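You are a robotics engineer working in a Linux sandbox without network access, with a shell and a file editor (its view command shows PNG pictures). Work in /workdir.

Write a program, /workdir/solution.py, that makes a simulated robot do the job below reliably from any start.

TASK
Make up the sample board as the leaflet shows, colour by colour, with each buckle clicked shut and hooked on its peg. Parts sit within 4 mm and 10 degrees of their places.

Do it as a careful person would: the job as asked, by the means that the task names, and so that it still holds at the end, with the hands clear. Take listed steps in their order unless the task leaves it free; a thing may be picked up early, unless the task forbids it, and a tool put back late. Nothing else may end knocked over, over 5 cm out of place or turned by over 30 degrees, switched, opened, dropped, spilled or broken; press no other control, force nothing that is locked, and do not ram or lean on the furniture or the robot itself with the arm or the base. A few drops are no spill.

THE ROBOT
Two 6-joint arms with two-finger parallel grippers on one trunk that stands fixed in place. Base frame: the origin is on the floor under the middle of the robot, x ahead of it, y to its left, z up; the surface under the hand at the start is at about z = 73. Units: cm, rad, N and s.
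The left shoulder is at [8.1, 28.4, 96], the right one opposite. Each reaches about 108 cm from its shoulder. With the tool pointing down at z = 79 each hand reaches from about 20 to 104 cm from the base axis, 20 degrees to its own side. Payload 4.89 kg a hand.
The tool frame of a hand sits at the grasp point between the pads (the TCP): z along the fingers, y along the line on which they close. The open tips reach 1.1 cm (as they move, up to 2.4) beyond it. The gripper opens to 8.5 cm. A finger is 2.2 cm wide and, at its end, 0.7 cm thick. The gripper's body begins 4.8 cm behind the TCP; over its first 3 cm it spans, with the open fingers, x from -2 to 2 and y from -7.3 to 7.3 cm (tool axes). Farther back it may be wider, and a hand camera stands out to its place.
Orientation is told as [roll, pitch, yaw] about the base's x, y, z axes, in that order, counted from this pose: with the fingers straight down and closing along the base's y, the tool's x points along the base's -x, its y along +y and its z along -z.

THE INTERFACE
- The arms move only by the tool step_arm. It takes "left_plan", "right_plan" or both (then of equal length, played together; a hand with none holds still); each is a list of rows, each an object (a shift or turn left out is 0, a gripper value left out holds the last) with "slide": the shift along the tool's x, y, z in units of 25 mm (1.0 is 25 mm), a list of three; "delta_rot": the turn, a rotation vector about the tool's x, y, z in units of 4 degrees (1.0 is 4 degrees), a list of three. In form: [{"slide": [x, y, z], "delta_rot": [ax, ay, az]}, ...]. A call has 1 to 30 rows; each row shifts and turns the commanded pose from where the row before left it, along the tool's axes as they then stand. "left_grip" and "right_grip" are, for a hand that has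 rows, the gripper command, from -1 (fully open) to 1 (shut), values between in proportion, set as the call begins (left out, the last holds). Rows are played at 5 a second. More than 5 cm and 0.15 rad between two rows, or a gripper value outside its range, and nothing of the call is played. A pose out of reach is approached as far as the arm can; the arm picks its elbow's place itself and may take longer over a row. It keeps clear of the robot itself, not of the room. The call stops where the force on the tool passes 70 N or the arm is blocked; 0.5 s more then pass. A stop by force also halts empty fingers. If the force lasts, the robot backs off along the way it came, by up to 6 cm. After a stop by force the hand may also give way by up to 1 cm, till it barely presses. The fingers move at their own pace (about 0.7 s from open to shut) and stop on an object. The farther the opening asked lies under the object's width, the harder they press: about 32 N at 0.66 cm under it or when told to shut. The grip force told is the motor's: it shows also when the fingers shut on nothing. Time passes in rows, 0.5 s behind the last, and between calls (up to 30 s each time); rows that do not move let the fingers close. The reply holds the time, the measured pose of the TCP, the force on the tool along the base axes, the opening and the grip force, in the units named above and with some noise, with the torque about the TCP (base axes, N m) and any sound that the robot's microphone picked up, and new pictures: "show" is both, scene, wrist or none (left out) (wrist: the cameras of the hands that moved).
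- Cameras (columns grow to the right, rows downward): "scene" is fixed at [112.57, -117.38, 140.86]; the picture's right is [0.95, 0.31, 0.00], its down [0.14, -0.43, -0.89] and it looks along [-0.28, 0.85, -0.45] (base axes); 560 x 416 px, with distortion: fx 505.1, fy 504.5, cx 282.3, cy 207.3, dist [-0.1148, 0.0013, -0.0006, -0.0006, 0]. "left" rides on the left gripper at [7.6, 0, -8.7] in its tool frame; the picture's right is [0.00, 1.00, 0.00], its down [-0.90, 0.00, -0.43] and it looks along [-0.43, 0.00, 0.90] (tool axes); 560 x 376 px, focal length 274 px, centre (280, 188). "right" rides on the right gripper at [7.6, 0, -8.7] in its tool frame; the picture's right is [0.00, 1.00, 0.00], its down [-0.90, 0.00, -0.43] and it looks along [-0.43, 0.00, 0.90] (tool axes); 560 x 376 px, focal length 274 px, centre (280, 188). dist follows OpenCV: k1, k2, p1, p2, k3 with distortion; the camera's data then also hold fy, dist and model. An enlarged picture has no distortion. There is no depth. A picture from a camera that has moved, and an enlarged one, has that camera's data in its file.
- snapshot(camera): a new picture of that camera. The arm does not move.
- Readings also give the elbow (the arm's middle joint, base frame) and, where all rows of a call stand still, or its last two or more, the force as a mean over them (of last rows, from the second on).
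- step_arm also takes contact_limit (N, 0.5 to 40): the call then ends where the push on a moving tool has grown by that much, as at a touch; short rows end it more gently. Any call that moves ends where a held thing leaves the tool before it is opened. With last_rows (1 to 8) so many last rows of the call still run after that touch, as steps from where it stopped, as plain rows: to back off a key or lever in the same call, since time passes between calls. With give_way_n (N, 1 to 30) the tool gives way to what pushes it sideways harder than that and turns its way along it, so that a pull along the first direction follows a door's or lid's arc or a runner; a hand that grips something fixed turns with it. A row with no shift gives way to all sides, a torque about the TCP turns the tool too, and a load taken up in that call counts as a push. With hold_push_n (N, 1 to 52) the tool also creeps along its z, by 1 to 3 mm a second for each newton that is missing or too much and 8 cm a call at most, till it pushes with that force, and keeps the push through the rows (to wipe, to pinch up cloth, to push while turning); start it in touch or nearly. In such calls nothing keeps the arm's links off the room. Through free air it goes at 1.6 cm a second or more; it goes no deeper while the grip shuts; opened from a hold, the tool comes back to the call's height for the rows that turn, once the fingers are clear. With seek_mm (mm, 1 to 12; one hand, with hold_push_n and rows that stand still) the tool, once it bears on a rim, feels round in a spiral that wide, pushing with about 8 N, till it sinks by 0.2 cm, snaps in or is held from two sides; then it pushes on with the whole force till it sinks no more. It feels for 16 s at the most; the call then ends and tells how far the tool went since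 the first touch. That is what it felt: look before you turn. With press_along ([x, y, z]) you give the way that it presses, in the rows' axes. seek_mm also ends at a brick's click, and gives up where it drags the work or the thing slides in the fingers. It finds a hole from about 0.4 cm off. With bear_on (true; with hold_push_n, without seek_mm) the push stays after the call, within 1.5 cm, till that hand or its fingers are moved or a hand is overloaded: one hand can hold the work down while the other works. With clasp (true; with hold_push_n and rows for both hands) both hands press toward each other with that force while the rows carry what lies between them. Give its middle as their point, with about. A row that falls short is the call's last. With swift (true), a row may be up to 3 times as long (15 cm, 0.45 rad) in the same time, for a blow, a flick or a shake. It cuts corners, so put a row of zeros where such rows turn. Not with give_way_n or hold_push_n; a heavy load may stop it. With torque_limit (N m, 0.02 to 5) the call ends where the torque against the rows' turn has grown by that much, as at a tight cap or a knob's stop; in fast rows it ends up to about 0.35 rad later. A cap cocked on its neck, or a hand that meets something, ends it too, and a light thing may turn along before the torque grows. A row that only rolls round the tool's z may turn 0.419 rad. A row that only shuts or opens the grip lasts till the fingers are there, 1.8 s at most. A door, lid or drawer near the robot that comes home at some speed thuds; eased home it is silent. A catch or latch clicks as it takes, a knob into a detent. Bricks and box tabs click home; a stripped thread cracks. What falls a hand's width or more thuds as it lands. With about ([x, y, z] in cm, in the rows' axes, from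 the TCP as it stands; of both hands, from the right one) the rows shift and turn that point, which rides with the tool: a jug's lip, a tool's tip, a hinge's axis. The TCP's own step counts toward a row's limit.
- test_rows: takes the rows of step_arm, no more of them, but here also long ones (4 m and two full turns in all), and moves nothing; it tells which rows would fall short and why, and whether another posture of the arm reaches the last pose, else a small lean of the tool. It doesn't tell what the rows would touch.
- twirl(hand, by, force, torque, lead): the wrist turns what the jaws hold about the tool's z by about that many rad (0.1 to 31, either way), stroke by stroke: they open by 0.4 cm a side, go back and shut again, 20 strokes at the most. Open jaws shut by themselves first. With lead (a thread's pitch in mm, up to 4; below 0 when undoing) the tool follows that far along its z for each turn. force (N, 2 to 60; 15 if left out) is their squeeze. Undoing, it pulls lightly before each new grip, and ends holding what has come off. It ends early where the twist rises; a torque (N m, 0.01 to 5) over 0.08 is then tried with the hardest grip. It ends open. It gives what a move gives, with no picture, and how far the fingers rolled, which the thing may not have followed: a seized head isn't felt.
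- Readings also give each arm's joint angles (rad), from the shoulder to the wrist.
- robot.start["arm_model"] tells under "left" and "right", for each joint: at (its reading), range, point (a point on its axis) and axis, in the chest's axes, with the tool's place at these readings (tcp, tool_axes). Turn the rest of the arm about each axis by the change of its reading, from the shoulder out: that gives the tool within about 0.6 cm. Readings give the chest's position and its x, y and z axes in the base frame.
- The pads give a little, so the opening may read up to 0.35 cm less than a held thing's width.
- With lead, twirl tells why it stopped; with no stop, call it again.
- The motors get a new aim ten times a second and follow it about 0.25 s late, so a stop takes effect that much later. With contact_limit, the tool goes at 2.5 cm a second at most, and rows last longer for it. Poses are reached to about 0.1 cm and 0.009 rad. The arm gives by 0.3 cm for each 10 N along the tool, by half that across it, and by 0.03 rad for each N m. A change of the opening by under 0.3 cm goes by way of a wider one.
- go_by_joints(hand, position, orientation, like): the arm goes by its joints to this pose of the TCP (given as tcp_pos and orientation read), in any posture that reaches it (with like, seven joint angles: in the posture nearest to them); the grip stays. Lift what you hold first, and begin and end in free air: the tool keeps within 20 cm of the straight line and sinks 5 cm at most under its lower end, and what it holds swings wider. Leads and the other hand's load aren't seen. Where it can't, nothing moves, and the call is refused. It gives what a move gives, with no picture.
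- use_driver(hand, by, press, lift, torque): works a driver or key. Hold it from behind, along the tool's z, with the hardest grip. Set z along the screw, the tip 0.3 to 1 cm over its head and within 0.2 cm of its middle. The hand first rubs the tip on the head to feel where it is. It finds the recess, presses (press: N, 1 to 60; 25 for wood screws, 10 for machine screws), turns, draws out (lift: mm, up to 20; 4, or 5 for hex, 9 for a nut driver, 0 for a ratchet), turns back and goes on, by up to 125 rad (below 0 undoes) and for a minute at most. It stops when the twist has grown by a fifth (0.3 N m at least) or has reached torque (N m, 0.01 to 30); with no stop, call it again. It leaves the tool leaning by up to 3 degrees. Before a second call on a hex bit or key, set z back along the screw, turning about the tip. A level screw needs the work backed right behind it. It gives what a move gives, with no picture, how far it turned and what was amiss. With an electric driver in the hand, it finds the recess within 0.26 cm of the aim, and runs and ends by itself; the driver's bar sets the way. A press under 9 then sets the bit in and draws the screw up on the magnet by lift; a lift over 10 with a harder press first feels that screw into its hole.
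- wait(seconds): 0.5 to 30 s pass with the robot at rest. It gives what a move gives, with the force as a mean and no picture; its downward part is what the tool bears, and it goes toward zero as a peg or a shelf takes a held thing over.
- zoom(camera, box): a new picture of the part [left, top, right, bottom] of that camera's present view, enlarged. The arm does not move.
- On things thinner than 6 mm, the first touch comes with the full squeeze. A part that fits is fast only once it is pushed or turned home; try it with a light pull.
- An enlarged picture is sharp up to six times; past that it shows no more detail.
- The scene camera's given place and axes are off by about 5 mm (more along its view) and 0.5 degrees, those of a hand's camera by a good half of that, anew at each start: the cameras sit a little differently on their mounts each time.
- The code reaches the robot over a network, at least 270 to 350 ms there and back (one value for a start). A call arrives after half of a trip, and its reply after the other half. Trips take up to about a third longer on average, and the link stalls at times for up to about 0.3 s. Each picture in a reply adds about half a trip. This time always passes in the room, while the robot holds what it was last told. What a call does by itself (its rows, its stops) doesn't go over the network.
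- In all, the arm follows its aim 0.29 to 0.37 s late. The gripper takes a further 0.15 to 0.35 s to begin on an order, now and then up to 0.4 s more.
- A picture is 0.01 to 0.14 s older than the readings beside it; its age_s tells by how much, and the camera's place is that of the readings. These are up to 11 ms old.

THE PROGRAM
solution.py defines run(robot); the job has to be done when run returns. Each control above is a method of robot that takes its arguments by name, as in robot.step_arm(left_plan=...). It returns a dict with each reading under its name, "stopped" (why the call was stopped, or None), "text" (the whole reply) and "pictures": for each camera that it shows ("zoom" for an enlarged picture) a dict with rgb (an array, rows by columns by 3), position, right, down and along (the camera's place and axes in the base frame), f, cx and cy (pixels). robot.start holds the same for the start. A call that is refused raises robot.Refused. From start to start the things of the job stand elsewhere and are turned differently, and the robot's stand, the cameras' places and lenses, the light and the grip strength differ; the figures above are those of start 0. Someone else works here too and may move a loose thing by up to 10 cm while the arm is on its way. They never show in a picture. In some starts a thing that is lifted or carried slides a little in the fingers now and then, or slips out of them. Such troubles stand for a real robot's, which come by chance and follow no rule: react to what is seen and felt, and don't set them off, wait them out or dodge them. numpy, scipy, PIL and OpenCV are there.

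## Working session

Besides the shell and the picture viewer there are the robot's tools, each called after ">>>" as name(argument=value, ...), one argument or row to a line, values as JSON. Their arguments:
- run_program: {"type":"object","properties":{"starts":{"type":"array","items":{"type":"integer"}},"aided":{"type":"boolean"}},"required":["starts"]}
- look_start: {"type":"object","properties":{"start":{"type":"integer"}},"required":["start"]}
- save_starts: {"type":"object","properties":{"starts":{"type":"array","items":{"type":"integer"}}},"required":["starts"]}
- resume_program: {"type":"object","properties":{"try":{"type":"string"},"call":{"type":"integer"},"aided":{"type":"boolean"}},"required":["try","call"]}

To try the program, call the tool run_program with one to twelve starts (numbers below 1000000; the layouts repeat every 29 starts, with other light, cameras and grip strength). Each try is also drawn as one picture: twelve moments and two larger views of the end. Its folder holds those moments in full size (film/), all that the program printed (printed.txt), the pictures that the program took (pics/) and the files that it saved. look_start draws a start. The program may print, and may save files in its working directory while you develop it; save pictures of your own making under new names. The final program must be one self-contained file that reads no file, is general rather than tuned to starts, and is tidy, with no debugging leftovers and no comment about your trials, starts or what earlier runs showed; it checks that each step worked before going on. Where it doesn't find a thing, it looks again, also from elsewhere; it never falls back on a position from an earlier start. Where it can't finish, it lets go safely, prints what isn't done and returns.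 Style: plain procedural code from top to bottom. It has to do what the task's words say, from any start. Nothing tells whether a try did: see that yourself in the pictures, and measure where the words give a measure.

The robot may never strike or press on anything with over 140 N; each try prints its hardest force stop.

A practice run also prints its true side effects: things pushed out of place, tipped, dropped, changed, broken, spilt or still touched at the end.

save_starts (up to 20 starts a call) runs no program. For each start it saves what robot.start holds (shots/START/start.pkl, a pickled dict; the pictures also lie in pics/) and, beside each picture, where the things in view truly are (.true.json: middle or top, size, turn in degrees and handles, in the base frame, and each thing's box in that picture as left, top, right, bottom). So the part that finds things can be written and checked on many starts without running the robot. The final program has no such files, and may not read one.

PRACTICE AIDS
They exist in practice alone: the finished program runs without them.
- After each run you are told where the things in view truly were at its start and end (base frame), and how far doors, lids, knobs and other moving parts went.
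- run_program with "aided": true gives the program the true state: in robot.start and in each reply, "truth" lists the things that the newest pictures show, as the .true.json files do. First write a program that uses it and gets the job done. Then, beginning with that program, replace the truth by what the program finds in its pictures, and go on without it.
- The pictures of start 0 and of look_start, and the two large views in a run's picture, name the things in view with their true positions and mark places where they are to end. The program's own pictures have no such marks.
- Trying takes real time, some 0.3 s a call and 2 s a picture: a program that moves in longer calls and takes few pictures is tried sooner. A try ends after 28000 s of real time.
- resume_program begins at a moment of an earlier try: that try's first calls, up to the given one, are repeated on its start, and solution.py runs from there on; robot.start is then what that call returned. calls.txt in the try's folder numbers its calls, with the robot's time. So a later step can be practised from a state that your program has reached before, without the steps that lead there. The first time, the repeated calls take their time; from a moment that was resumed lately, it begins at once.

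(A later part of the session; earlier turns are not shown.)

```bash
cd /workdir; cat src/40_plan.py src/45_look.py
```

```text
# ---------------------------------------------------------------- choosing grasps

HOVER = 4.5
LANE = 3.75
STAND_OFF = 7.0


def grasp_at(point, heading, lean, lowest, width, cost=0.0, skew=0.0):
    """A way to hold a part. The pads' middle line passes through the point, the camera lies opposite the
    heading and the pads' lower corner is at the given height. With skew, the closing pads turn the part."""
    back = (point[2] - lowest - 1.1 * abs(np.sin(lean))) / np.cos(lean) - tip_length(width)
    tool, approach = (standing(*point, heading + extra) @ turn(-Y * lean) @ DOWN @ shift(z=back) for extra in (0, skew))
    return {'tool': tool, 'approach': approach, 'width': width, 'spare': round(4 * abs(np.tan(skew)), 1),
            'cost': cost + 0.8 * abs(lean) + 4 * abs(skew)}


@functools.lru_cache(None)
def grasps(kind, seating):
    """Ways to hold a part, the best first: those that can seat it, or all that can move it."""
    leans, width = np.radians(np.arange(-50, 51, 5)), WIDTH[kind]
    if kind == 'toggle':
        ways = [grasp_at((0, 0, 2.3), heading, lean, 1.5 - 0.6 * abs(np.sin(lean)), width)
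                for heading in np.radians(np.arange(0, 360, 15)) for lean in leans[2:-2:2]]
    elif kind == 'sign':
        ways = [grasp_at((x, 0, 5), heading, lean, 3.3, width, abs(x) / 8)
                for heading in (0, np.pi) for lean in np.radians(np.arange(-65, 66, 5)) for x in (0, -2, 2, -4, 4)]
    else:
        spots = {'socket': ((1.3, 0), (-0.55, 0.25), (-1.7, 0.6)), 'clip': ((-1.7, 0),)}[kind]
        skews = np.radians((0,) if seating else (0, -8, 8, -16, 16))
        ways = [grasp_at((0, y, 0.9), heading, lean, 0.25, width, cost, skew)
                for heading in (-np.pi / 2, np.pi / 2) for lean in leans for y, cost in spots for skew in skews]
        if not seating:
            length, spots = {'socket': (5.0, (0, -1.4, 1.4)), 'clip': (6.0, (0,))}[kind]
            ways += [grasp_at((x, 0, 0.9), heading, lean, 0.25, length, 0.3 + abs(x) / 5, skew)
                     for heading in (0, np.pi) for lean in leans for x in spots for skew in skews]
    return sorted(ways, key=lambda way: way['cost'])


@functools.lru_cache(None)
def righting_grasps():
    """Ways to hold a lying toggle so that a quarter turn of the hand stands it up."""
    ways = [grasp_at((0, -1.5, 0.95), side * np.pi / 2, side * lean, 0.22, WIDTH['toggle'])
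            for side, leans in ((-1, (25, 30, 35, 40)), (1, (50, 55, 60, 65))) for lean in np.radians(leans)]
    return [{**way, **{key: inv(tipped('toggle')) @ way[key] for key in ('tool', 'approach')}} for way in ways]


def effort(world, hand, tool, opening, boxes, floor):
    """How awkward it is to work at a tool pose, coming from above; inf where it can't be done."""
    points = hand_points(round(opening, 1))
    clear, state = room(world, hand, tool, points, boxes)
    if clear < 0.15 or apply(tool, points)[:, 2].min() < floor + 0.1:
        return np.inf
    if any(room(world, hand, raised(tool, height), points, boxes)[0] < 0.15 for height in (1.5, HOVER)):
        return np.inf
    return 1.5 * max(0, 0.9 - clear) + 2 * max(0, 0.6 - state['bend']) + 2 * max(0, abs(state['roll']) - 2.6)


def on_board(world, point):
    x, y, z = apply(inv(world['board']), point)
    return abs(x) < 15 and abs(y) < 8.8 and z > -0.4


def seated(world, part):
    """Whether a part has been seen to sit right in its place; a clip must have clicked too."""
    if part not in world['parts'] or part in world['unsure'] or part[1] == 'clip' and part[0] not in world['shut']:
        return False
    error = inv(world['board'] @ seat(part)) @ world['parts'][part]
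    if part[1] in ('toggle', 'sign') and error[0, 0] < 0:
        error = error @ turn(Z * np.pi)
    offset = middle(part, error) - middle(part, np.eye(4))
    return np.linalg.norm(offset) < 0.37 and gap(error, np.eye(4))[1] < np.radians(5 if part[1] == 'toggle' else 7.5)


def engaged(world, part):
    """For a clip that lies in its socket, how far it is ahead of its place (below 0: short of it); else None."""
    error = inv(world['board'] @ seat(part)) @ world['parts'][part]
    x, y, z = error[:3, 3]
    inside = abs(x) < 0.8 and -3.3 < y < 0.7 and abs(z) < 0.4 and abs(yaw_of(error)) < 0.3
    return y if part[1] == 'clip' and inside else None


def pick_effort(world, hand, part, pose, way):
    """The effort of picking a part up from a pose, and how far to open the fingers for it."""
    aboard = on_board(world, pose[:3, 3])
    boxes, floor = obstacles(world, (part, 'slab') if aboard else (part,)), TABLE + BOARD_HEIGHT * aboard
    for extra, penalty in ((1.5, 0), (0.9, 0.5)):
        opening = way['width'] + way['spare'] + extra
        cost = effort(world, hand, pose @ way['approach'], opening, boxes, floor)
        if cost < np.inf:
            return cost + penalty, opening
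    return np.inf, None


def seat_effort(world, hand, part, tool_on_part):
    """The effort of seating a part that is held so, and its seat (of two, where it may face either way)."""
    colour, kind = part
    boxes, floor = obstacles(world, (part, 'slab')), TABLE + BOARD_HEIGHT
    options = []
    for place in [seat(part)] + [seat(part) @ turn(Z * np.pi)] * (kind in ('toggle', 'sign')):
        stops = (0, -LANE) if kind == 'clip' else (0,)
        options.append((max(effort(world, hand, world['board'] @ place @ shift(y=y) @ tool_on_part,
                                   WIDTH[kind] + 0.9, boxes, floor) for y in stops), place))
    return min(options, key=lambda option: option[0])


def direct_plan(world, part, pose, seatable=None):
    """The best way to take the part from the pose straight to its seat, or None."""
    best = {'cost': np.inf}
    if not upright(pose):
        return None
    for way, hand in seatable or itertools.product(grasps(part[1], True), world['hands']):
        if way['cost'] >= best['cost']:
            break
        if posture(world['arms'][hand], pose @ way['approach']):
            cost, opening = pick_effort(world, hand, part, pose, way)
            cost += way['cost'] + 0.1 * (hand != world['active'])
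            if cost < best['cost']:
                cost += seat_effort(world, hand, part, way['tool'])[0]
            if cost < best['cost']:
                best = {'cost': cost, 'part': part, 'hand': hand, 'way': way, 'opening': opening}
    return best if best['cost'] < np.inf else None


def free_spots(world, part):
    """Free places on the table among those where things stood, the roomiest and nearest first."""
    known = np.array(world['ground'])
    grid = np.mgrid[known[:, 0].min():known[:, 0].max():2, known[:, 1].min():known[:, 1].max():2].reshape(2, -1).T
    boxes, spots = obstacles(world, (part,)), []
    for x, y in grid[Delaunay(known).find_simplex(grid) >= 0]:
        clear = distance(np.array([[x, y, TABLE + 0.6]]), boxes, 8)
        far = min(np.hypot(*((x, y) - world['arms'][hand]['base'][:2])) for hand in world['hands'])
        if clear > 4.5:
            spots.append((clear - abs(far - 70) / 12, x, y))
    return [(x, y, TABLE) for _, x, y in sorted(spots, reverse=True)]


def spot_for(world, hand, part, tool_on_part, width, wanted=lambda spot: True):
    """A free pose on the table where a part held so can be put down and which is wanted, or None."""
    boxes = obstacles(world, (part,))
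    for point in free_spots(world, part)[:80]:
        poses = [standing(*point, yaw) for yaw in np.radians(np.arange(0, 360, 20))]
        costs = [effort(world, hand, pose @ tool_on_part, width + 1.5, boxes, TABLE) for pose in poses]
        for index in np.argsort(costs):
            if costs[index] < 1.5 and wanted(poses[index]):
                return poses[index]
    return None


def picks(world, part, ways):
    """Those of the ways in which a hand can take the part up, the easiest first."""
    pose, plans = world['parts'][part], []
    for way, hand in itertools.product(ways, world['hands']):
        if posture(world['arms'][hand], pose @ way['approach']):
            cost, opening = pick_effort(world, hand, part, pose, way)
            if cost < np.inf:
                plans.append({'cost': cost + way['cost'], 'part': part, 'hand': hand, 'way': way, 'opening': opening})
    return sorted(plans, key=lambda plan: plan['cost'])


def seating_ways(world, part):
    """The pairs of grasp and hand with which the part can be seated."""
    return [(way, hand) for way, hand in itertools.product(grasps(part[1], True), world['hands'])
            if seat_effort(world, hand, part, way['tool'])[0] < np.inf]


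def staged_plan(world, part, wanted=None):
    """A way to bring the part to a free place from which it can be seated (or which is wanted), or None."""
    pose = world['parts'][part]
    if wanted is None:
        seatable = seating_ways(world, part)

        def wanted(spot):
            return seatable and direct_plan(world, part, spot, seatable[:40]) is not None

    for pick in picks(world, part, grasps(part[1], False) if upright(pose) else righting_grasps())[:4]:
        spot = spot_for(world, pick['hand'], part, pick['way']['tool'], pick['way']['width'], wanted)
        if spot is not None:
            return {**pick, 'spot': spot}
    return None


def meeting_place(world, holds):
    """A pose of the sign above the table in which both hands can hold it so, clear of each other, or None."""
    boxes, points = obstacles(world, (SIGN,)), hand_points(3.0)
    for point, yaw in itertools.product(free_spots(world, SIGN)[:60], np.radians(np.arange(0, 360, 20))):
        pose = raised(standing(*point, yaw), HOVER)
        found = [room(world, hand, pose @ tool @ shift(z=back), points, boxes)
                 for back in (0, -STAND_OFF) for hand, tool in holds.items()]
        if all(clear > 2 and state['bend'] > 0.6 for clear, state in found):
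            joints = [state['joints'] for _, state in found[:2]]
            if np.linalg.norm(joints[0][:, None] - joints[1], axis=2).min() > 24:
                return pose
    return None


def passing_plan(world, part):
    """A way to take the sign with one hand and pass it to the other, which can seat it, or None."""
    seatable, points = seating_ways(world, part), hand_points(3.0)[::3]
    for plan in picks(world, part, grasps('sign', True)):
        first = plan['way']['tool']
        for way, hand in seatable:
            apart = np.linalg.norm(apply(first, points)[:, None] - apply(way['tool'], points), axis=2).min() > 4.5
            if hand != plan['hand'] and apart and (first[:3, 2] @ way['tool'][:3, 2]) < 0.6:
                meeting = meeting_place(world, {plan['hand']: first, hand: way['tool']})
                if meeting is not None:
                    return {**plan, 'meeting': meeting, 'second': way['tool']}
    return None


def clearing_plan(world, part):
    """A way to move the nearest loose neighbour that can be moved away from the part, or None."""
    place = world['parts'][part][:3, 3]
    loose = [near for near in world['parts'] if near not in (part, SIGN) and not on_board(world, world['parts'][near][:3, 3])]
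    for near in sorted(loose, key=lambda near: np.linalg.norm(world['parts'][near][:3, 3] - place)):
        if np.linalg.norm(world['parts'][near][:3, 3] - place) < 13:
            plan = staged_plan(world, near, lambda spot: np.linalg.norm(spot[:3, 3] - place) > 15)
            if plan:
                return plan
    return None


def choose(world, todo):
    """The next move for one of these parts: straight to its seat, else to a better place, else clearing round it."""
    plans = [plan for plan in (direct_plan(world, part, world['parts'][part]) for part in todo) if plan]
    if plans:
        return min(plans, key=lambda plan: plan['cost'])
    for planner, part in itertools.product((passing_plan if todo == [SIGN] else staged_plan, clearing_plan), todo):
        plan = planner(world, part)
        if plan:
            return plan
    return None


def pinch_plan(world, colour, y):
    """The easiest hand and tool pose (in the board's frame) for squeezing a buckle end to end about that y.
    The fingertips stay above the cup behind it."""
    boxes = obstacles(world, ((colour, 'socket'), (colour, 'clip'), 'slab'))
    ways = [grasp_at((COLUMN[colour], y, 1.1), heading, lean, 1.02, 8.5, 2 * abs(lean))
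            for heading in (0, np.pi) for lean in np.radians(np.arange(-40, 41, 5))]
    options = [(effort(world, hand, world['board'] @ way['tool'], 8.5, boxes, TABLE + BOARD_HEIGHT)
                + way['cost'] + 0.5 * (hand != world['active']), hand, way['tool'])
               for way, hand in itertools.product(ways, world['hands'])]
    cost, hand, tool = min(options, key=lambda option: option[0])
    if cost == np.inf:
        raise Trouble('no hand can squeeze the %s buckle' % colour)
    return hand, tool


# ---------------------------------------------------------------- looking round

TRIES = 8


def bearing_to(world, hand, point):
    return np.arctan2(*(point - world['arms'][hand]['base'])[1::-1])


def reach_to(world, hand, point):
    return np.linalg.norm((point - world['arms'][hand]['base'])[:2])


def viewpoint(target, span, bearing, tilt, roll):
    """The tool pose from which the camera, span away, sees the target clear of the fingers."""
    sight = turn(Z * bearing) @ turn(-Y * tilt)
    tool = sight @ turn(Z * roll) @ turn(Y * 0.21) @ DOWN
    return shift(*target + sight[:3, 2] * span - (tool @ CAMERA)[:3, 3]) @ tool


def look_at(world, target, radius, span, tilt, bearing=None, roll=0.0, hands=None, subject=None):
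    """An enlarged view round the target, from as near to the wanted distance and side as a hand can get."""
    boxes, screens = np.array(obstacles(world)), np.array(obstacles(world, (subject, 'slab')))
    options = []
    for hand, lean, swing, farther in itertools.product(hands or world['hands'], (0, -0.15, 0.15, 0.3, 0.5, 0.7),
                                                        np.arange(-9, 10) / 3, (0, 6, 14, 25)):
        side = (bearing_to(world, hand, target) if bearing is None else bearing) + swing
        cost = (3 * abs(lean) + abs(swing) * (1 if bearing is None else 2.5) + farther / 10
                + 0.4 * (hand != world['active']) + reach_to(world, hand, target) / 40)
        options.append((cost, hand, span + farther, side, tilt + lean))
    refusals = 0
    for _, hand, *placing in sorted(options):
        tool = viewpoint(target, *placing, roll)
        points = np.vstack([hand_points(round(opening_of(world, hand), 1)), load_points(world, hand)])
        clear, state = room(world, hand, tool, points, boxes)
        if clear < 2.5 or state['bend'] < 0.35 or apply(tool, points)[:, 2].min() < TABLE + 8.5:
            continue
        sight = np.linspace(target, (tool @ CAMERA)[:3, 3], 40)
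        if distance(sight[np.linalg.norm(sight - target, axis=1) > 0.6 * radius], screens) > 0.5:
            try:
                travel(world, hand, tool)
                return take_view(world, hand, around(target, radius))
            except NoWay:
                refusals += 1
        if refusals > 8:
            break
    raise NoWay('no hand can get a view of the place')


def look_out(world, hand, bearing, radius):
    """A wide view from high above the table."""
    base = world['arms'][hand]['base']
    travel(world, hand, standing(*base[:2], TABLE + 38, bearing) @ shift(radius) @ turn(-Y * 0.4) @ DOWN)
    return take_view(world, hand)


def move_board(world, pose):
    """Takes the board's new pose; what stands on it moves along."""
    for part, known in world['parts'].items():
        if on_board(world, known[:3, 3]):
            world['parts'][part] = pose @ inv(world['board']) @ known
    world['board'] = pose


def find_board(world):
    """Finds the board in the first pictures or else by looking round, and with it the hands that can work there."""
    pictures = world['reply'].get('pictures') or {}
    first = [make_view(world, hand, pictures[hand]) for hand in HANDS if hand in pictures]
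    later = (look_out(world, *lookout) for lookout in (('right', 0.45, 50), ('left', 0, 50), ('left', -0.6, 50),
                                                       ('right', -0.1, 50), ('left', 0.6, 38), ('right', -0.6, 38),
                                                       ('right', 0.3, 32), ('left', -0.3, 32)))
    for view in itertools.chain(first, later):
        pose = spot_board(world, view)
        if pose is not None:
            world['board'] = pose
            nearest, second = sorted(HANDS, key=lambda hand: reach_to(world, hand, pose[:3, 3]))
            world['hands'] = [nearest] + [second] * int(reach_to(world, second, pose[:3, 3]) < 104)
            return
    raise Trouble('the board is nowhere to be seen')


def find_leaflet(world):
    """Finds the leaflet behind the board, to keep clear of it. Returns the view that shows it."""
    centre, seen = world['board'][:3, 3], []
    for (swing, short), hand in itertools.product(((0, 22), (0.25, 32), (-0.25, 32)), world['hands']):
        view = look_out(world, hand, bearing_to(world, hand, centre) + swing,
                        np.clip(reach_to(world, hand, centre) - short, 32, 64))
        seen.append((*spot_leaflet(world, view), view))
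        if seen[-1][1] > 0.78:
            break
    pose, score, view = max(seen, key=lambda entry: entry[1])
    if score < 0.6:
        raise Trouble('the leaflet is nowhere to be seen')
    world['leaflet'] = pose
    return view


def refind_board(world, hands=None):
    """Looks at the whole board from above, takes its pose and returns the view."""
    for radius, span, tilt in ((19, 32, 0.25), (27, 42, 0.35), (36, 46, 0.6)):
        view = look_at(world, world['board'][:3, 3], radius, span, tilt, hands=hands)
        pose = spot_board(world, view)
        if pose is not None:
            move_board(world, pose)
            move_board(world, fit_board(world, view, pose, FINE)[0])
            return view
    raise Trouble('the board is no longer to be seen')


def calibrate_camera(world, hand):
    """Views the board from four sides to learn how the hand's camera sits."""
    for _ in range(4):
        views = [refind_board(world, [hand])]
        centre = world['board'][:3, 3]
        for tilt, swing, roll in ((0.3, 0, 1.4), (0.8, 0.5, 0), (0.3, 0, -1.4)):
            views.append(look_at(world, centre, 15, 30, tilt, bearing_to(world, hand, centre) + swing, roll, [hand]))
        before = world['board'], world['mounts'][hand]
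        if calibrate(world, hand, views) < 0.05:
            return
        world['board'], world['mounts'][hand] = before
    raise Trouble('the views of the %s camera do not agree' % hand)


def masked(world, view, part=None):
    """The view with the other parts and the leaflet hidden too."""
    leaflet = silhouette(view, [LEAFLET], world['leaflet'] @ turn(-X * LEAFLET_LEAN))
    return {**view, 'hidden': cover(world, view, part) | leaflet * (part is None)}


def scan(world, view, parts, dropped=False):
    """Notes where the view shows any of these parts: as they stood on the table or, once dropped, lying anyhow."""
    free = masked(world, view)
    on_table = {**free, 'hidden': free['hidden'] | grown(silhouette(view, [SLAB] + FITTINGS, world['board']), 1)}
    on_slab = {**free, 'hidden': free['hidden'] | grown(silhouette(view, PATCHES, world['board']), 3)}
    found = []
    for part in parts:
        places, homes = [(on_table, TABLE + 0.5 * (part == SIGN and part not in world['slipped']), False)], []
        if dropped:
            places += [(on_slab, TABLE + BOARD_HEIGHT, False)]
            places += [(on_table, TABLE, True), (on_slab, TABLE + BOARD_HEIGHT, True)] * (part[1] in ('toggle', 'sign'))
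            homes = [world['board'] @ seat(part)] + ([world['rest']] if part == SIGN and 'rest' in world else [])
        for home in homes:
            pose, score = fit_part(masked(world, view, part), part, home, expected=True)
            found.append((score + 0.1, part, pose))
        for seen, height, fallen in places:
            found += [(score + 0.15 * (part == SIGN), part, pose) for score, pose in sightings(seen, part, height, fallen)
                      if on_board(world, middle(part, pose) * [1, 1, 0] + Z * (TABLE + 2)) == (seen is on_slab)]
    for score, part, pose in sorted(found, key=lambda entry: -entry[0]):
        others = [box(known, np.vstack(SHAPES[near[1]])) for near, known in world['parts'].items()]
        vacant = on_board(world, pose[:3, 3]) or distance(middle(part, pose)[None], others) > 0.6
        if score > 0.55 and part not in world['parts'] and vacant:
            note(world, part, pose)
            world['unsure'].add(part)


def note(world, part, pose):
    """Takes a part's pose. A sign that stands just clear of the table has its rest under it."""
    world['parts'][part] = pose
    if part == SIGN and upright(pose) and abs(pose[2, 3] - TABLE - 0.5) < 0.2:
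        world['rest'] = pose


def forget(world, part):
    """Notes that a part is not where it was thought to be."""
    if part in world['parts']:
        world['last'][part] = middle(part, world['parts'].pop(part))


def missing(world):
    held = [held[0] for held in world['held'].values() if held]
    return [part for part in PARTS if part not in world['parts'] and part not in held and world['tries'][part] < TRIES]


def confirm(world, part):
    """Looks closely at a part; a toggle is seen from the side till its hole shows. Forgets a part that is not there."""
    pose = world['parts'][part]
    tall = part[1] in ('toggle', 'sign') and upright(pose)
    holed = tall and part != SIGN
    radius, tilt = {'toggle': (3, 0.85 if tall else 0.3), 'sign': (8, 0.6)}.get(part[1], (5, 0.25))
    bearing = None
    if tall and (part == SIGN or on_board(world, pose[:3, 3])):
        outward = bearing_to(world, world['hands'][0], pose[:3, 3])
        bearing = outward + wrap(2 * (yaw_of(pose) + np.pi / 2 - outward)) / 2
    for swing in (1.2, -2.3, 0.6, 1.2):
        view = masked(world, look_at(world, middle(part, pose), radius, 16 + 2 * radius, tilt, bearing, subject=part), part)
        bearing = np.arctan2(*(pose - view['pose'])[1::-1, 3]) + swing
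        fitted, score = fit_either_way(view, part, pose, on_board(world, pose[:3, 3]))
        hole, depth = find_hole(view, fitted) if holed else (None, 1)
        if score > (0.4 if part == SIGN else 0.6) and depth > 0.7:
            note(world, part, standing(*fitted[:3, 3], hole + np.pi / 2) if holed else fitted)
            world['unsure'].discard(part)
            return
        if score < 0.25:
            break
    forget(world, part)


def find_parts(world):
    """Looks for the missing parts: first where they were last, then all round the board, closer and from aside."""
    table = shift(*world['board'][:2, 3], TABLE) @ turn(Z * yaw_of(world['leaflet']))
    places = [(point * [1, 1, 0] + Z * TABLE, radius, 20 + radius, tilt, True)
              for radius, tilt in ((13, 0.15), (19, 0.55)) for part, point in world['last'].items() if part in missing(world)]
    places += [(apply(table, (x, y, 0)), 17, 40, 0.25, bool(world['last']))
               for x, y in ((28, 7), (28, -17), (0, -17), (-28, -17), (-28, 7), (0, 7))]
    places += [(apply(table, (x, y, 0)), 14, 33, 0.5, True)
               for y, xs in ((-7, range(-42, 43, 21)), (14, range(42, -43, -21)), (-28, range(-42, 43, 21))) for x in xs]
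    for point, radius, span, tilt, dropped in places:
        if not missing(world):
            break
        try:
            scan(world, look_at(world, point, radius, span, tilt), missing(world), dropped)
            for part in [part for part in world['unsure'] if part[0] == 'black' and part in world['parts']]:
                confirm(world, part)
        except NoWay:
            continue
```

```bash
cd /workdir; cat src/50_work.py src/60_main.py; cat dev/log.py dev/lib.py dev/drop.py
```

```text
# ---------------------------------------------------------------- picking and placing

ENTRY = 1.55
FEELING = {'socket': ((0, 0), (0, 0.2), (0, -0.2)),
           'toggle': ((0, 0), (0, 0.14), (0.14, 0), (0, -0.14), (-0.14, 0)),
           'sign': ((0, 0), (0.22, 0), (-0.22, 0), (0, 0.14), (0, -0.14), (0.45, 0), (-0.45, 0), (0.7, 0), (-0.7, 0))}


def name(part):
    return ' '.join(part)


def descend(world, hand, goal, touch=3.5):
    """Goes straight to the goal, slower at the end. Returns whether it met something on the way."""
    start = tool_pose(world, hand)
    near = raised(goal, np.clip(start[2, 3] - goal[2, 3], 0, 0.8))
    return follow(world, hand, line(start, near, 0.5) + line(near, goal, 0.25), touch)


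def rise(world, hand, height=HOVER):
    slide(world, hand, raised(tool_pose(world, hand), height), 1.0)


def corners(part, pose):
    """Points round a part, with a margin."""
    points = np.vstack(SHAPES[part[1]])
    return apply(pose, block(*np.column_stack([points.min(0) - 0.6, points.max(0) + 0.6]).ravel()))


def check_part(world, view, part):
    """Refits a part that should lie where it was; one that does not is forgotten."""
    known, view = world['parts'][part], masked(world, view, part)
    if part == SIGN:
        pose, score = fit_part(view, part, known, (0.1, 0.5, 1e-3, 0.1, 1e-4, 0.1), COARSE[1:], known, True)
    elif part in world['unsure'] and not on_board(world, known[:3, 3]):
        pose, score = fit_either_way(view, part, known)
    else:
        pose, score = fit_part(view, part, known, FLAT, COARSE[1:], expected=True)
    if score < (0.3 if part == SIGN else 0.5) or gap(pose, known)[0] > 1.5:
        forget(world, part)
        raise Trouble('the %s is not where it should be' % name(part))
    note(world, part, pose)
    world['unsure'].discard(part)
    return pose


def check_board(world, view):
    """Refits the board in a view from close by. Returns whether it is still about where it was."""
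    pose, score = fit_board(world, view, world['board'], FINE, (0.3, 0.3, 1e-3, 1e-4, 1e-4, 0.01))
    if score > 0.6:
        move_board(world, pose)
    return score > 0.6


def check_grip(world, hand, margin=0.12):
    """Measures how the held part sits in the fingers. It may have slid along the pads or turned between them,
    which is believed where it fits the picture better by the margin."""
    (part, grip), tool = world['held'][hand], tool_pose(world, hand)
    view = {**masked(world, take_view(world, hand, corners(part, tool @ grip)), part), 'held': True}
    guess, pads = view['tool'] @ grip, view['tool'] @ shift(z=tip_length(WIDTH[part[1]]) - 0.8)
    pose, score = fit_part(view, part, guess, (0.04, 0.02, 0.03, 0.003, 0.004, 0.004), FINE, pads, True)
    starts = [np.eye(4)] + [shift(x, 0, z) @ turn(Y * angle) for x, z, angle in
                            itertools.product((0, -0.6, 0.6), (0, 0.6), (0, -0.25, 0.25))] * int(score < 0.6)
    slid, better = max((fit_part(view, part, pads @ start @ inv(pads) @ guess, (0.5, 0.02, 0.5, 0.005, 0.15, 0.01),
                                 COARSE[1:], pads, True) for start in starts), key=lambda entry: entry[1])
    if max(score, better) < 0.3:
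        raise Trouble('the %s is not seen in the fingers' % name(part))
    world['held'][hand] = part, inv(view['tool']) @ (slid if better > score + margin else pose)


def close_on(world, hand, width, reopen):
    """Shuts the fingers. Returns whether they hold something that wide; if not, they open again."""
    if max(width - 0.55, 0.15) < set_fingers(world, hand, 0) < width + 0.3:
        return True
    set_fingers(world, hand, reopen)
    return False


def pick(world, plan):
    """Takes a part up as planned, after a last look from just above it."""
    part, hand, way = plan['part'], plan['hand'], plan['way']
    set_fingers(world, hand, plan['opening'])
    travel(world, hand, raised(world['parts'][part] @ way['approach'], HOVER))
    expected = world['parts'][part]
    pose = check_part(world, take_view(world, hand, corners(part, expected)), part)
    if gap(pose, expected)[0] > 0.6 or gap(pose, expected)[1] > 0.15:
        world['unsure'].add(part)
        raise Trouble('the %s lies otherwise than thought' % name(part))
    goal, depth = pose @ way['approach'], engaged(world, part)
    settle(world, hand, raised(goal, HOVER), 0.15)
    if descend(world, hand, goal):
        rise(world, hand)
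        for near in [near for near, known in world['parts'].items() if gap(known, pose)[0] < 16]:
            if not seated(world, near):
                forget(world, near)
        raise Trouble('the fingers met something beside the %s' % name(part))
    settle(world, hand, goal, 0.1)
    x, _, z = (inv(tool_pose(world, hand)) @ goal)[:3, 3]
    forget(world, part)
    if not close_on(world, hand, way['width'], plan['opening']):
        rise(world, hand)
        raise Trouble('the fingers did not close on the %s' % name(part))
    world['held'][hand] = part, shift(x, 0, z) @ inv(way['tool'])
    if depth is not None:
        slide(world, hand, shift(*-pose[:3, 1] * (LANE + depth)) @ goal, 0.3, touch=3)
    rise(world, hand)


def release(world, hand, place):
    """Lets go of a part that stands in the place, and draws the hand back."""
    part = world['held'][hand][0]
    set_fingers(world, hand, opening_of(world, hand) + 1.0)
    world['held'][hand], world['parts'][part] = None, place
    world['unsure'].add(part)
    rise(world, hand)


def put_down(world, hand, spot=None):
    """Sets the held part on a free place of the table, or the sign back into its rest."""
    part, grip = world['held'][hand]
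    if spot is None:
        spot = world['rest'] if part == SIGN else spot_for(world, hand, part, inv(grip), opening_of(world, hand))
    if spot is None:
        raise NoWay('no free place for the %s' % name(part))
    travel(world, hand, raised(spot @ inv(grip), HOVER))
    try:
        check_grip(world, hand)
    except Trouble as trouble:
        print(trouble)
    goal = spot @ inv(world['held'][hand][1])
    settle(world, hand, raised(goal, HOVER), 0.15)
    descend(world, hand, raised(goal, -0.6))
    release(world, hand, spot)


def hand_over(world, giver, meeting, second):
    """Passes the sign to the other hand, which takes it with the second grasp."""
    taker = other(giver)
    travel(world, giver, meeting @ inv(world['held'][giver][1]))
    check_grip(world, giver)
    goal = tool_pose(world, giver) @ world['held'][giver][1] @ second
    set_fingers(world, taker, 3.0)
    travel(world, taker, goal @ shift(z=-STAND_OFF))
    met = slide(world, taker, goal, 0.5, touch=3.5)
    if not met:
        settle(world, taker, goal, 0.07)
    grip = inv(tool_pose(world, taker)) @ goal @ inv(second)
    if met or not close_on(world, taker, WIDTH['sign'], 3.0):
        slide(world, taker, goal @ shift(z=-STAND_OFF), 1.0)
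        raise Trouble('the %s hand did not get hold of the sign' % taker)
    set_fingers(world, giver, 3.0)
    world['held'] = {giver: None, taker: (SIGN, grip)}
    slide(world, giver, tool_pose(world, giver) @ shift(z=-STAND_OFF), 1.0)


def lower_in(world, hand, goal):
    """Lowers the held part from just above its place till it bears. Returns how far above the goal that is."""
    if not descend(world, hand, raised(goal, ENTRY)):
        settle(world, hand, raised(goal, ENTRY), 0.07)
        slide(world, hand, raised(goal, -0.3), 0.2, touch=4)
    return tool_pose(world, hand)[2, 3] - goal[2, 3]


def push_in(world, hand):
    """Sets the held clip down before its socket and pushes it in, no farther than the loose board bears well.
    Returns whether it went in."""
    (colour, _), grip = world['held'][hand]

    def home(ahead, height):
        return world['parts'][colour, 'socket'] @ shift(0, ahead - SHUT, height) @ inv(grip)

    settle(world, hand, home(-LANE, HOVER), 0.2)
    height = lower_in(world, hand, home(-LANE, 0)) + 0.1
    if height > 0.5:
        return False
    settle(world, hand, home(-LANE, height), 0.08)
    if slide(world, hand, home(-0.7, height), 0.3, touch=2.5):
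        slide(world, hand, home(-LANE, height), 0.3)
        return False
    snaps = world['snaps']
    slide(world, hand, home(0.25, height), 0.15, touch=10)
    if world['snaps'] > snaps:
        world['shut'].add(colour)
    return True


def fit_in(world, hand, place):
    """Brings the held part from above its place into it, feeling round a little where it bears on a rim.
    Returns whether it went in."""
    part, grip = world['held'][hand]
    settle(world, hand, raised(place @ inv(grip), HOVER), 0.2)
    for offset in FEELING[part[1]]:
        height = lower_in(world, hand, shift(*place[:3, :2] @ offset) @ place @ inv(grip))
        if height < (0.5 if part == SIGN else 0.35):
            return True
        if height > ENTRY + 0.5:
            break
        rise(world, hand, max(0.3, ENTRY - height))
    return False


def check_seat(world, hand, part):
    """Measures a part that has just been let go in its place; a toggle from the side, to see its hole."""
    if part[1] != 'toggle':
        view = take_view(world, hand)
        if check_board(world, view):
            check_part(world, view, part)
            return
        refind_board(world)
    confirm(world, part)


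def seat_part(world, hand):
    """Brings the held part to its place on the board, seats it, lets go and checks it."""
    part = world['held'][hand][0]
    for margin in (0.12, 0.04, 0, 0):
        cost, place = seat_effort(world, hand, part, inv(world['held'][hand][1]))
        if cost == np.inf:
            break
        above = raised(world['board'] @ place @ shift(y=-LANE * (part[1] == 'clip')) @ inv(world['held'][hand][1]), HOVER)
        travel(world, hand, above)
        steady = check_board(world, take_view(world, hand))
        check_grip(world, hand, margin)
        if not steady:
            refind_board(world, [hand])
        elif push_in(world, hand) if part[1] == 'clip' else fit_in(world, hand, world['board'] @ place):
            release(world, hand, world['board'] @ place)
            check_seat(world, hand, part)
            return
        else:
            rise(world, hand, above[2, 3] - tool_pose(world, hand)[2, 3])
    raise Trouble('the %s does not go into its place as it is held' % name(part))


def pinch(world, clip):
    """Squeezes a buckle end to end till it clicks, which puts no push on the loose board."""
    colour = clip[0]
    front, back = SEAT_Y['clip'] - 2.96 + engaged(world, clip), SEAT_Y['socket'] + 2.72
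    hand, tool = pinch_plan(world, colour, (front + back) / 2)
    set_fingers(world, hand, 8.54)
    travel(world, hand, raised(world['board'] @ tool, HOVER))
    if not check_board(world, take_view(world, hand)):
        refind_board(world)
        raise Trouble('the board has moved')
    goal, snaps = world['board'] @ tool, world['snaps']
    world['unsure'].add(clip)
    if not descend(world, hand, raised(goal, 0.9)):
        settle(world, hand, raised(goal, 0.9), 0.09)
        if not descend(world, hand, goal):
            width = set_fingers(world, hand, BUCKLE_LENGTH - 0.4)
            if world['snaps'] > snaps or abs(width - BUCKLE_LENGTH) < 0.1:
                world['shut'].add(colour)
            set_fingers(world, hand, 8.54)
    rise(world, hand)
    check_seat(world, hand, clip)


# ---------------------------------------------------------------- the job

def get_ready(world):
    """Finds the board, the leaflet and the parts, and learns how the cameras sit."""
    find_board(world)
    view = find_leaflet(world)
    for hand in world['hands']:
        calibrate_camera(world, hand)
    view['pose'] = camera_at(world, view['hand'], view['tool'])['pose']
    world['leaflet'] = fit_leaflet(world, view, world['leaflet'])[0]
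    find_parts(world)
    world['ground'] = [pose[:2, 3] for pose in world['parts'].values()] + list(apply(world['board'], SLAB)[::2, :2])


def due(world):
    """The parts of the leaflet's first step that is not done yet, without those that have been tried enough."""
    waiting = [part for part in PARTS if not seated(world, part) and world['tries'][part] < TRIES
               and (part[1] != 'clip' or seated(world, (part[0], 'socket')))]
    return [part for part in waiting if part[1] == waiting[0][1]]


def advance(world):
    """Does the next thing that the job needs."""
    for hand in [hand for hand in HANDS if world['held'][hand]]:
        world['tries'][world['held'][hand][0]] += 0.5
        try:
            put_down(world, hand)
        except NoWay:
            seat_part(world, hand)
    find_parts(world)
    world['tries'].update(dict.fromkeys(missing(world), TRIES / 2))
    todo = due(world)
    for part in [part for part in todo if part in world['unsure'] and part in world['parts']]:
        if part[1] in ('toggle', 'sign') or on_board(world, world['parts'][part][:3, 3]):
            world['tries'][part] += 0.25
            confirm(world, part)
    if missing(world) or due(world) != todo or not todo:
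        return
    for part in todo:
        depth = engaged(world, part)
        if depth is not None and (depth > -0.5 or part[0] in world['shut']):
            world['tries'][part] += 1
            pinch(world, part)
            return
    plan = choose(world, todo)
    if plan is None:
        world['tries'].update(dict.fromkeys(todo, TRIES / 2))
        world['unsure'].update(todo)
        raise Trouble('no hand can take: ' + ', '.join(map(name, todo)))
    world['tries'][plan['part']] += 1
    pick(world, plan)
    if 'spot' in plan:
        put_down(world, plan['hand'], plan['spot'])
    elif 'meeting' in plan:
        hand_over(world, plan['hand'], plan['meeting'], plan['second'])
        seat_part(world, other(plan['hand']))
    else:
        seat_part(world, plan['hand'])


def check_hands(world):
    """Notes a part that has slipped out of the fingers, so that it is looked for below them."""
    for hand, held in world['held'].items():
        if held:
            step_arm(world, hand, [{}] * 5)
            if opening_of(world, hand) < 0.4 * WIDTH[held[0][1]]:
                print('the %s has slipped out of the fingers' % name(held[0]))
                world['last'][held[0]] = middle(held[0], tool_pose(world, hand) @ held[1])
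                world['slipped'].add(held[0])
                world['held'][hand] = None


def inspect(world):
    """Looks over the whole board; a part that no longer seems to be where it was is marked for a close look."""
    view = refind_board(world)
    for part in [part for part in PARTS if seated(world, part) and part != SIGN]:
        known = world['parts'][part]
        pose, score = fit_part(masked(world, view, part), part, known, expected=True)
        if score < 0.45 or gap(pose, known)[0] > 0.2 or gap(pose, known)[1] > 0.05:
            world['unsure'].add(part)
    if seated(world, SIGN):
        confirm(world, SIGN)


def attempt(world, step, *arguments):
    """Runs a step and returns whether it worked; if not, tells why."""
    try:
        step(world, *arguments)
        return True
    except (Trouble, world['robot'].Refused) as trouble:
        print(trouble)
        check_hands(world)
        return False


def let_go(world, hand):
    """Lowers whatever the hand still holds straight down till it bears, and opens."""
    tool = tool_pose(world, hand)
    descend(world, hand, raised(tool, TABLE - 0.5 - apply(tool, load_points(world, hand))[:, 2].min()))
    release(world, hand, tool_pose(world, hand) @ world['held'][hand][1])


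def work(world):
    """Works till nothing is due and a last look over the board agrees."""
    inspections = 0
    for _ in range(80):
        if due(world):
            attempt(world, advance)
        elif inspections == 3 or attempt(world, inspect) and not due(world):
            return
        else:
            inspections += 1


def run(robot):
    chest = np.array(robot.start['chest position'])
    world = {'robot': robot, 'reply': robot.start, 'snaps': 0, 'active': None,
             'arms': {hand: read_arm(robot.start['arm_model'][hand], chest) for hand in HANDS},
             'mounts': {hand: np.zeros(6) for hand in HANDS}, 'held': dict.fromkeys(HANDS),
             'parts': {}, 'last': {}, 'unsure': set(), 'slipped': set(), 'shut': set(),
             'tries': collections.Counter()}
    if any(attempt(world, get_ready) for _ in range(3)):
        work(world)
    for hand, step in itertools.product(HANDS, (put_down, let_go)):
        if world['held'][hand]:
            attempt(world, step, hand)
    for hand in HANDS:
        attempt(world, park, hand)
    undone = [name(part) for part in PARTS if not seated(world, part)]
    print('Not done: ' + ', '.join(undone) if undone else 'The board is made up.')
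import pickle as _pk, time as _tm
_V=[]; _T={}; _L=open('log.txt','w'); _W={}
_N={(c,k):c+' '+n for c in COLOURS for k,n in (('socket','buckle socket'),('clip','buckle clip'),('toggle','cord toggle'))}; _N[SIGN]='blue sign'
np.set_printoptions(precision=2,suppress=True,linewidth=200)
def _log(*a):
    w=_W.get('w'); _L.write('%6.1f c%d v%d '%(w['reply']['clock'] if w else 0,_W.get('n',0),len(_V)-1)+' '.join(map(str,a))+'\n'); _L.flush()
def _err(part,P):
    t=_T.get(_N[part]); 
    if not t or t['_v']!=len(_V): return ''
    m=middle(part,P); return 'err %s yaw %.0f tilt %s/%.0f'%(m-t['centre'],(np.degrees(yaw_of(P))-t['yaw']+90)%180-90,t['tilt'],np.degrees(np.arccos(np.clip(P[2,2],-1,1))))
class _R:
    def __init__(s,r): s.r=r; s.start=r.start; s.Refused=r.Refused
    def __getattr__(s,k):
        def f(*a,**kw):
            _W['n']=_W.get('n',0)+1; rep=getattr(s.r,k)(*a,**kw)
            for t in rep.get('truth') or []:
                if rep.get('pictures'): _T[t['name']]=dict(t,_v=len(_V)+1)
            heard=[l for l in rep['text'].split('\n') if 'heard' in l]
            if rep.get('stopped') or heard: _log('  !',(rep.get('stopped') or '').replace('the force on the tool changed by as much as was asked; the commanded pose now lies on the row\'s line, as far along as the tool got','touch'),*heard,[np.array(rep[h+'_contact_force']) for h in HANDS if h+'_plan' in kw])
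            return rep
        return f
def _wrap(fn,after,before=None):
    f=globals()[fn]
    def g(*a,**k):
        if a and isinstance(a[0],dict) and 'robot' in a[0]: _W['w']=a[0]
        b=before(*a,**k) if before else None
        try: r=f(*a,**k)
        except Trouble as e:
            if not hasattr(e,'seen'): e.seen=1; _log('TROUBLE',fn,e)
            raise
        after(r,b,*a,**k); return r
    globals()[fn]=g
def _tv(v,b,w,*a,**k): _V.append(({**v,'rgb':np.round(v['rgb']).astype('u1')},_pk.loads(_pk.dumps({k:x for k,x in w.items() if k!='robot' and k!='reply'}|{'reply':{k:x for k,x in w['reply'].items() if k!='pictures'}}))))
_wrap('take_view',_tv)
_S=[]
_wrap('fit_part',lambda r,*a,**k:_S.append(round(float(r[1]),2)))
_wrap('fit_board',lambda r,*a,**k:_S.append(round(float(r[1]),2)))
_clr=lambda *a,**k:_S.clear()
_wrap('calibrate',lambda r,b,w,h,vs:_log('cal',h,round(r,3),w['board'][:2,3],np.degrees(yaw_of(w['board'])).round(2)))
_wrap('spot_leaflet',lambda r,b,*a:_log('leaflet',r[0] is not None and r[0][:2,3],round(r[1],2)))
_wrap('scan',lambda r,b,w,*a:set(w['parts'])-b and _log('scan',[name(p)+(' '+_err(p,w['parts'][p]) if p in w['last'] else '') for p in w['parts'] if p not in b]),lambda w,*a:set(w['parts']))
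_wrap('confirm',lambda r,b,w,p:_log('confirm',name(p),_S,_err(p,w['parts'][p]) if p in w['parts'] else 'LOST'),_clr)
_wrap('choose',lambda r,b,w,t:_log('PLAN',r and (name(r['part']),r['hand'],'cost %.1f lean %.0f'%(r['cost'],np.degrees(np.arccos(-r['way']['tool'][2,2]))),'spot' in r and r['spot'][:2,3],'meeting' in r),'%.1fs'%(_tm.process_time()-b)),lambda *a:_tm.process_time())
_wrap('check_part',lambda r,b,w,v,p:_log(' part',name(p),_S,'moved',(r-b)[:2,3],_err(p,r)),lambda w,v,p:(_S.clear(),w['parts'][p])[1])
_wrap('check_board',lambda r,b,w,v:_log(' board',_S,(inv(b)@w['board'])[:2,3],np.degrees(yaw_of(inv(b)@w['board'])).round(2)),lambda w,v:(_S.clear(),w['board'])[1])
_wrap('check_grip',lambda r,b,w,h,*a:_log(' grip',_S[0],max(_S[1:],default=0),'slid',(w['held'][h][1]-b)[:3,3],np.degrees(rotvec(w['held'][h][1]@inv(b))).round(1),_err(w['held'][h][0],tool_pose(w,h)@w['held'][h][1])),lambda w,h,*a:(_S.clear(),w['held'][h][1])[1])
_E=[]
def _fo(r,b,w,h,poses,*a,**k): _E.append((tool_pose(w,h)-poses[-1])[:3,3])
_wrap('follow',_fo)
_wrap('settle',lambda r,b,w,h,g,*a:len(_E)>3 and _log('  settle',*a,b,*_E),lambda w,h,g,*a:(_E.clear(),(tool_pose(w,h)-g)[:3,3])[1])
def _rel(w,h):
    p,g=w['held'][h]; return (inv(w['board']@seat(p))@tool_pose(w,h)@g)[:3,3]
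_wrap('fit_in',lambda r,b,w,h,*a:_log(' fit_in',r,_rel(w,h)))
_wrap('push_in',lambda r,b,w,h,*a:_log(' push_in',r,_rel(w,h),np.array(w['reply'][h+'_contact_force'])))
_wrap('check_seat',lambda r,b,w,v,p:p in w['parts'] and _log('SEATED' if seated(w,p) else 'UNSEATED',name(p),(inv(w['board']@seat(p))@w['parts'][p])[:2,3],np.degrees(yaw_of(inv(w['board']@seat(p))@w['parts'][p])).round(1)))
_wrap('pinch_plan',lambda r,b,w,c,y:_log('PINCH',c,r[0],'y %.2f lean %.0f'%(y,np.degrees(np.arccos(-r[1][2,2])))))
_wrap('set_fingers',lambda r,b,w,h,o:(o==0 and 0 or 7<o<7.5) and _log('  fingers',r,w['reply'][h+'_finger_force'],np.array(w['reply'][h+'_contact_force'])))
_wrap('lower_in',lambda r,b,w,h,g:r>0.3 and _log('  lower',round(r,2)))
_wrap('inspect',lambda r,b,w:_log('INSPECT',_S[-13:],[name(p) for p in w['unsure']]),_clr)
for _f in ('pinch','hand_over','pick','seat_part','put_down','advance','get_ready','refind_board'): _wrap(_f,lambda *a,**k:None)
def _final():
    b=_T.get('sample board'); out=[]
    if not b: return out
    B=standing(*b['centre'][:2],TABLE+BOARD_HEIGHT,np.radians(b['yaw']))
    for p in PARTS:
        t=_T.get(_N[p])
        if t: out.append('\n%s %s yaw %.0f tilt %s'%(name(p),apply(inv(B),t['centre'])-middle(p,seat(p)),(t['yaw']-b['yaw']+90)%180-90,t['tilt']))
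    return out
_run=run
def run(robot):
    try: _run(_R(robot))
    finally:
        _log('END',*_final()); _pk.dump({'views':_V,'truth':_T},open('views.pkl','wb'))
import sys,glob,pickle,time; sys.path.insert(0,'/workdir/dev')
from util import save,tile
from truth import *
for f in sorted(glob.glob('/workdir/src/*.py')): exec(compile(open(f).read(),f,'exec'))
np.set_printoptions(precision=3,suppress=True,linewidth=200)
def dataset(path):
    D=pickle.load(open(path+'/views.pkl','rb'))
    for tag,v in D['views']: v['rgb']=v['rgb'].astype('f4')
    return D
def draw(view,items=(),scale=1):
    im=np.clip(view['rgb'],0,255).astype('u1')
    im=cv2.resize(im,None,fx=scale,fy=scale,interpolation=cv2.INTER_CUBIC)
    for pieces,pose in items:
        P,N=outline(view,pieces,pose)
        for u in (project(view,apply(pose,P))+.5)*scale-.5: cv2.circle(im,tuple(np.round(u*16).astype(int).tolist()),10,(0,255,255),-1,cv2.LINE_AA,4)
    return im
NAMES={(c,k):c+' '+n for c in COLOURS for k,n in (('socket','buckle socket'),('clip','buckle clip'),('toggle','cord toggle'))}
NAMES['blue','sign']='blue sign'
BYNAME={v:k for k,v in NAMES.items()}
def true_pose(T,part):
    t=T[NAMES[part]]; return standing(*t['centre'][:2],73.5 if part[1]=='sign' else 73,np.radians(t['yaw']))
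def logged(path):
    D=pickle.load(open(glob.glob('/workdir/runs/'+path)[0]+'/views.pkl','rb'))
    for v,w in D['views']: v['rgb']=v['rgb'].astype('f4')
    return D
def crop(v,items,pt,r=5,size=400):
    u=project(v,pt); h=r*pixels_per_cm(v,pt); sc=size/2/h
    im=draw(v,items,sc); c=((u+.5)*sc).astype(int); im=cv2.copyMakeBorder(im,size,size,size,size,cv2.BORDER_CONSTANT)
    return im[c[1]+size//2:c[1]+size//2+size,c[0]+size//2:c[0]+size//2+size]
def heldpose(v,w):
    p,g=w['held'][v['hand']]; return p,v['tool']@g
def agreement(v,part,P,scale=1,reach=0.1):
    im=cv2.resize(np.clip(v['rgb'],0,255).astype('u1'),None,fx=scale,fy=scale,interpolation=cv2.INTER_CUBIC)
    for pr in part_matches(v,part,P,reach):
        ok=pr['found']&(abs(misfit(pr,P))<0.035+2*pr['noise'])
        for u,o in zip((project(v,apply(P,pr['points']))+.5)*scale-.5,ok): cv2.circle(im,tuple(np.round(u*16).astype(int).tolist()),18,(0,255,255) if o else (255,0,255),-1,cv2.LINE_AA,4)
    return im
_DROPS=DROPS
_travel=travel
def travel(world,hand,goal):
    h=world['held'][hand]
    if h and _DROPS.get(h[0]):
        frac=_DROPS[h[0]].pop(0)
        if not world['held'][other(hand)]: park(world,other(hand))
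        P=[tool_pose(world,hand)]+route(world,hand,goal); k=max(1,int(len(P)*frac))
        follow(world,hand,P[1:k])
        Q=[tool_pose(world,hand)]+P[k:k+2]; Q=[Q[0]]+line(Q[0],Q[-1],1.5)[:3]
        step_arm(world,hand,[row_between(a,b) for a,b in zip(Q,Q[1:])],**{hand+'_grip':float(np.clip(1-(opening_of(world,hand)+0.8)/4.27,-1,1))})
        step_arm(world,hand,[{}]*5); set_fingers(world,hand,0); _log('DROP',name(h[0]),tool_pose(world,hand)[:3,3])
        raise Trouble('test drop')
    _travel(world,hand,goal)
def due(world):
    return [p for p in _DROPS if not seated(world,p) and world['tries'][p]<TRIES][:1]
def inspect(world): pass
```

```bash
cd /workdir; ls runs; grep -v "settle\| touch\| board \[0.[6-9]" runs/017_start1/log.txt | head -40; cat dev/truth.py | head -40; ls shots | head -50
```

```text
002_start1
004_start4
005_start4
006_start1
007_start1
008_start1
009_start1
010_start1
010_start10
010_start12
010_start17
010_start19
010_start3
011_start0
011_start13
011_start16
011_start19
012_start0
012_start13
012_start16
012_start19
013_start0
013_start10
013_start19
013_start3
014_start0
014_start3
015_start0
015_start3
016_start3
017_start1
   8.2 c4 v0 leaflet [91.71 -1.7 ] 0.78
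  31.8 c16 v4 cal right 0.02 [ 78.26 -13.75] -34.03
  66.4 c30 v8 cal left 0.036 [ 78.29 -13.77] -33.68
  83.2 c35 v9 scan ['red socket', 'red toggle', 'yellow clip', 'green socket']
  94.0 c38 v10 scan ['black clip', 'yellow toggle']
 100.9 c41 v11 confirm black clip [0.79] err [-0.05  0.03  0.05] yaw -1 tilt 90/0
 105.8 c44 v12 scan ['green toggle']
 113.2 c47 v13 scan ['black socket', 'green clip', 'red clip']
 120.9 c50 v14 confirm black socket [0.87, 0.43, 0.5] err [ 0.   -0.01  0.05] yaw -0 tilt 90/0
 125.8 c53 v15 scan ['blue sign', 'yellow socket']
 144.0 c60 v17 scan ['black toggle']
 160.2 c65 v18 confirm black toggle [0.0] LOST
 172.7 c71 v20 scan ['black toggle err [-8.67 -3.36  0.46] yaw 19 tilt 0/90']
 180.0 c74 v21 confirm black toggle [0.55, 0.69] err [-8.82 -2.94  0.46] yaw 19 tilt 0/90
 185.1 c77 v22 confirm red toggle [0.99] err [-0.03 -0.03 -0.  ] yaw -0 tilt 0/0
 185.1 c77 v22 PLAN ('red toggle', 'right', 'cost 0.6 lean 10', False, False) 0.3s
 192.8 c82 v23  part red toggle [0.93] moved [ 0.   -0.02] err [-0.02 -0.05 -0.  ] yaw -0 tilt 0/0
 216.1 c93 v23 DROP red toggle [ 87.63 -13.82  81.99]
 216.1 c93 v23 TROUBLE seat_part test drop
 222.0 c97 v24 scan ['red toggle err [-0.03  0.01  0.06] yaw 1 tilt 91/90']
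 226.0 c100 v25 confirm red toggle [0.92, 0.59] err [-0.06 -0.01  0.06] yaw 1 tilt 91/90
 226.0 c100 v25 PLAN None 1.5s
 226.0 c100 v25 TROUBLE advance no hand can take: red toggle
 231.0 c103 v26 confirm red toggle [0.87, 0.64] err [-0.05  0.01  0.06] yaw 1 tilt 91/90
 231.0 c103 v26 PLAN None 1.4s
 231.0 c103 v26 TROUBLE advance no hand can take: red toggle
 231.0 c103 v26 PLAN ('black toggle', 'right', 'cost 1.6 lean 40', array([55.09,  9.51]), False) 0.6s
 242.9 c108 v27  part black toggle [0.67] moved [-0.34  0.6 ] err [-9.17 -2.36  0.46] yaw 19 tilt 0/90
 242.9 c108 v27 TROUBLE pick the black toggle lies otherwise than thought
 254.3 c114 v29 confirm black toggle [0.51, 0.49, 0.62, 0.51] err [-8.86 -2.58  0.46] yaw 21 tilt 0/90
 254.3 c114 v29 PLAN ('black toggle', 'right', 'cost 1.4 lean 40', array([55.09,  9.51]), False) 0.8s
 265.6 c119 v30 TROUBLE check_part the black toggle is not where it should be
 272.1 c122 v31 scan ['black toggle err [-3.95 -9.8   1.21] yaw -37 tilt 0/0']
 301.7 c135 v35 confirm black toggle [0.37, 0.35, 0.48, 0.51] LOST
 306.1 c138 v36 scan ['black toggle err [  0.66 -14.02   1.21] yaw -37 tilt 0/0']
 315.1 c141 v37 confirm black toggle [0.24] LOST
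 321.5 c144 v38 scan ['black toggle err [  2.45 -14.8    1.21] yaw -37 tilt 0/0']
 330.0 c147 v39 confirm black toggle [0.23] LOST
 343.0 c153 v41 scan ['black toggle err [-10.39  -7.41   1.21] yaw -37 tilt 0/0']
 367.6 c163 v44 confirm black toggle [0.38, 0.31, 0.21] LOST
import json,glob,pickle,numpy as np
def truth(s):
    T={}
    for f in glob.glob(f'/workdir/shots/{s}/pics/*.true.json'):
        for t in json.load(open(f))['things']: T[t['name']]=t
    return T
def start(s): return pickle.load(open(f'/workdir/shots/{s}/start.pkl','rb'))
0
1
10
11
12
13
14
15
16
17
18
19
2
20
21
22
23
24
25
26
27
28
3
4
5
6
7
8
9
```

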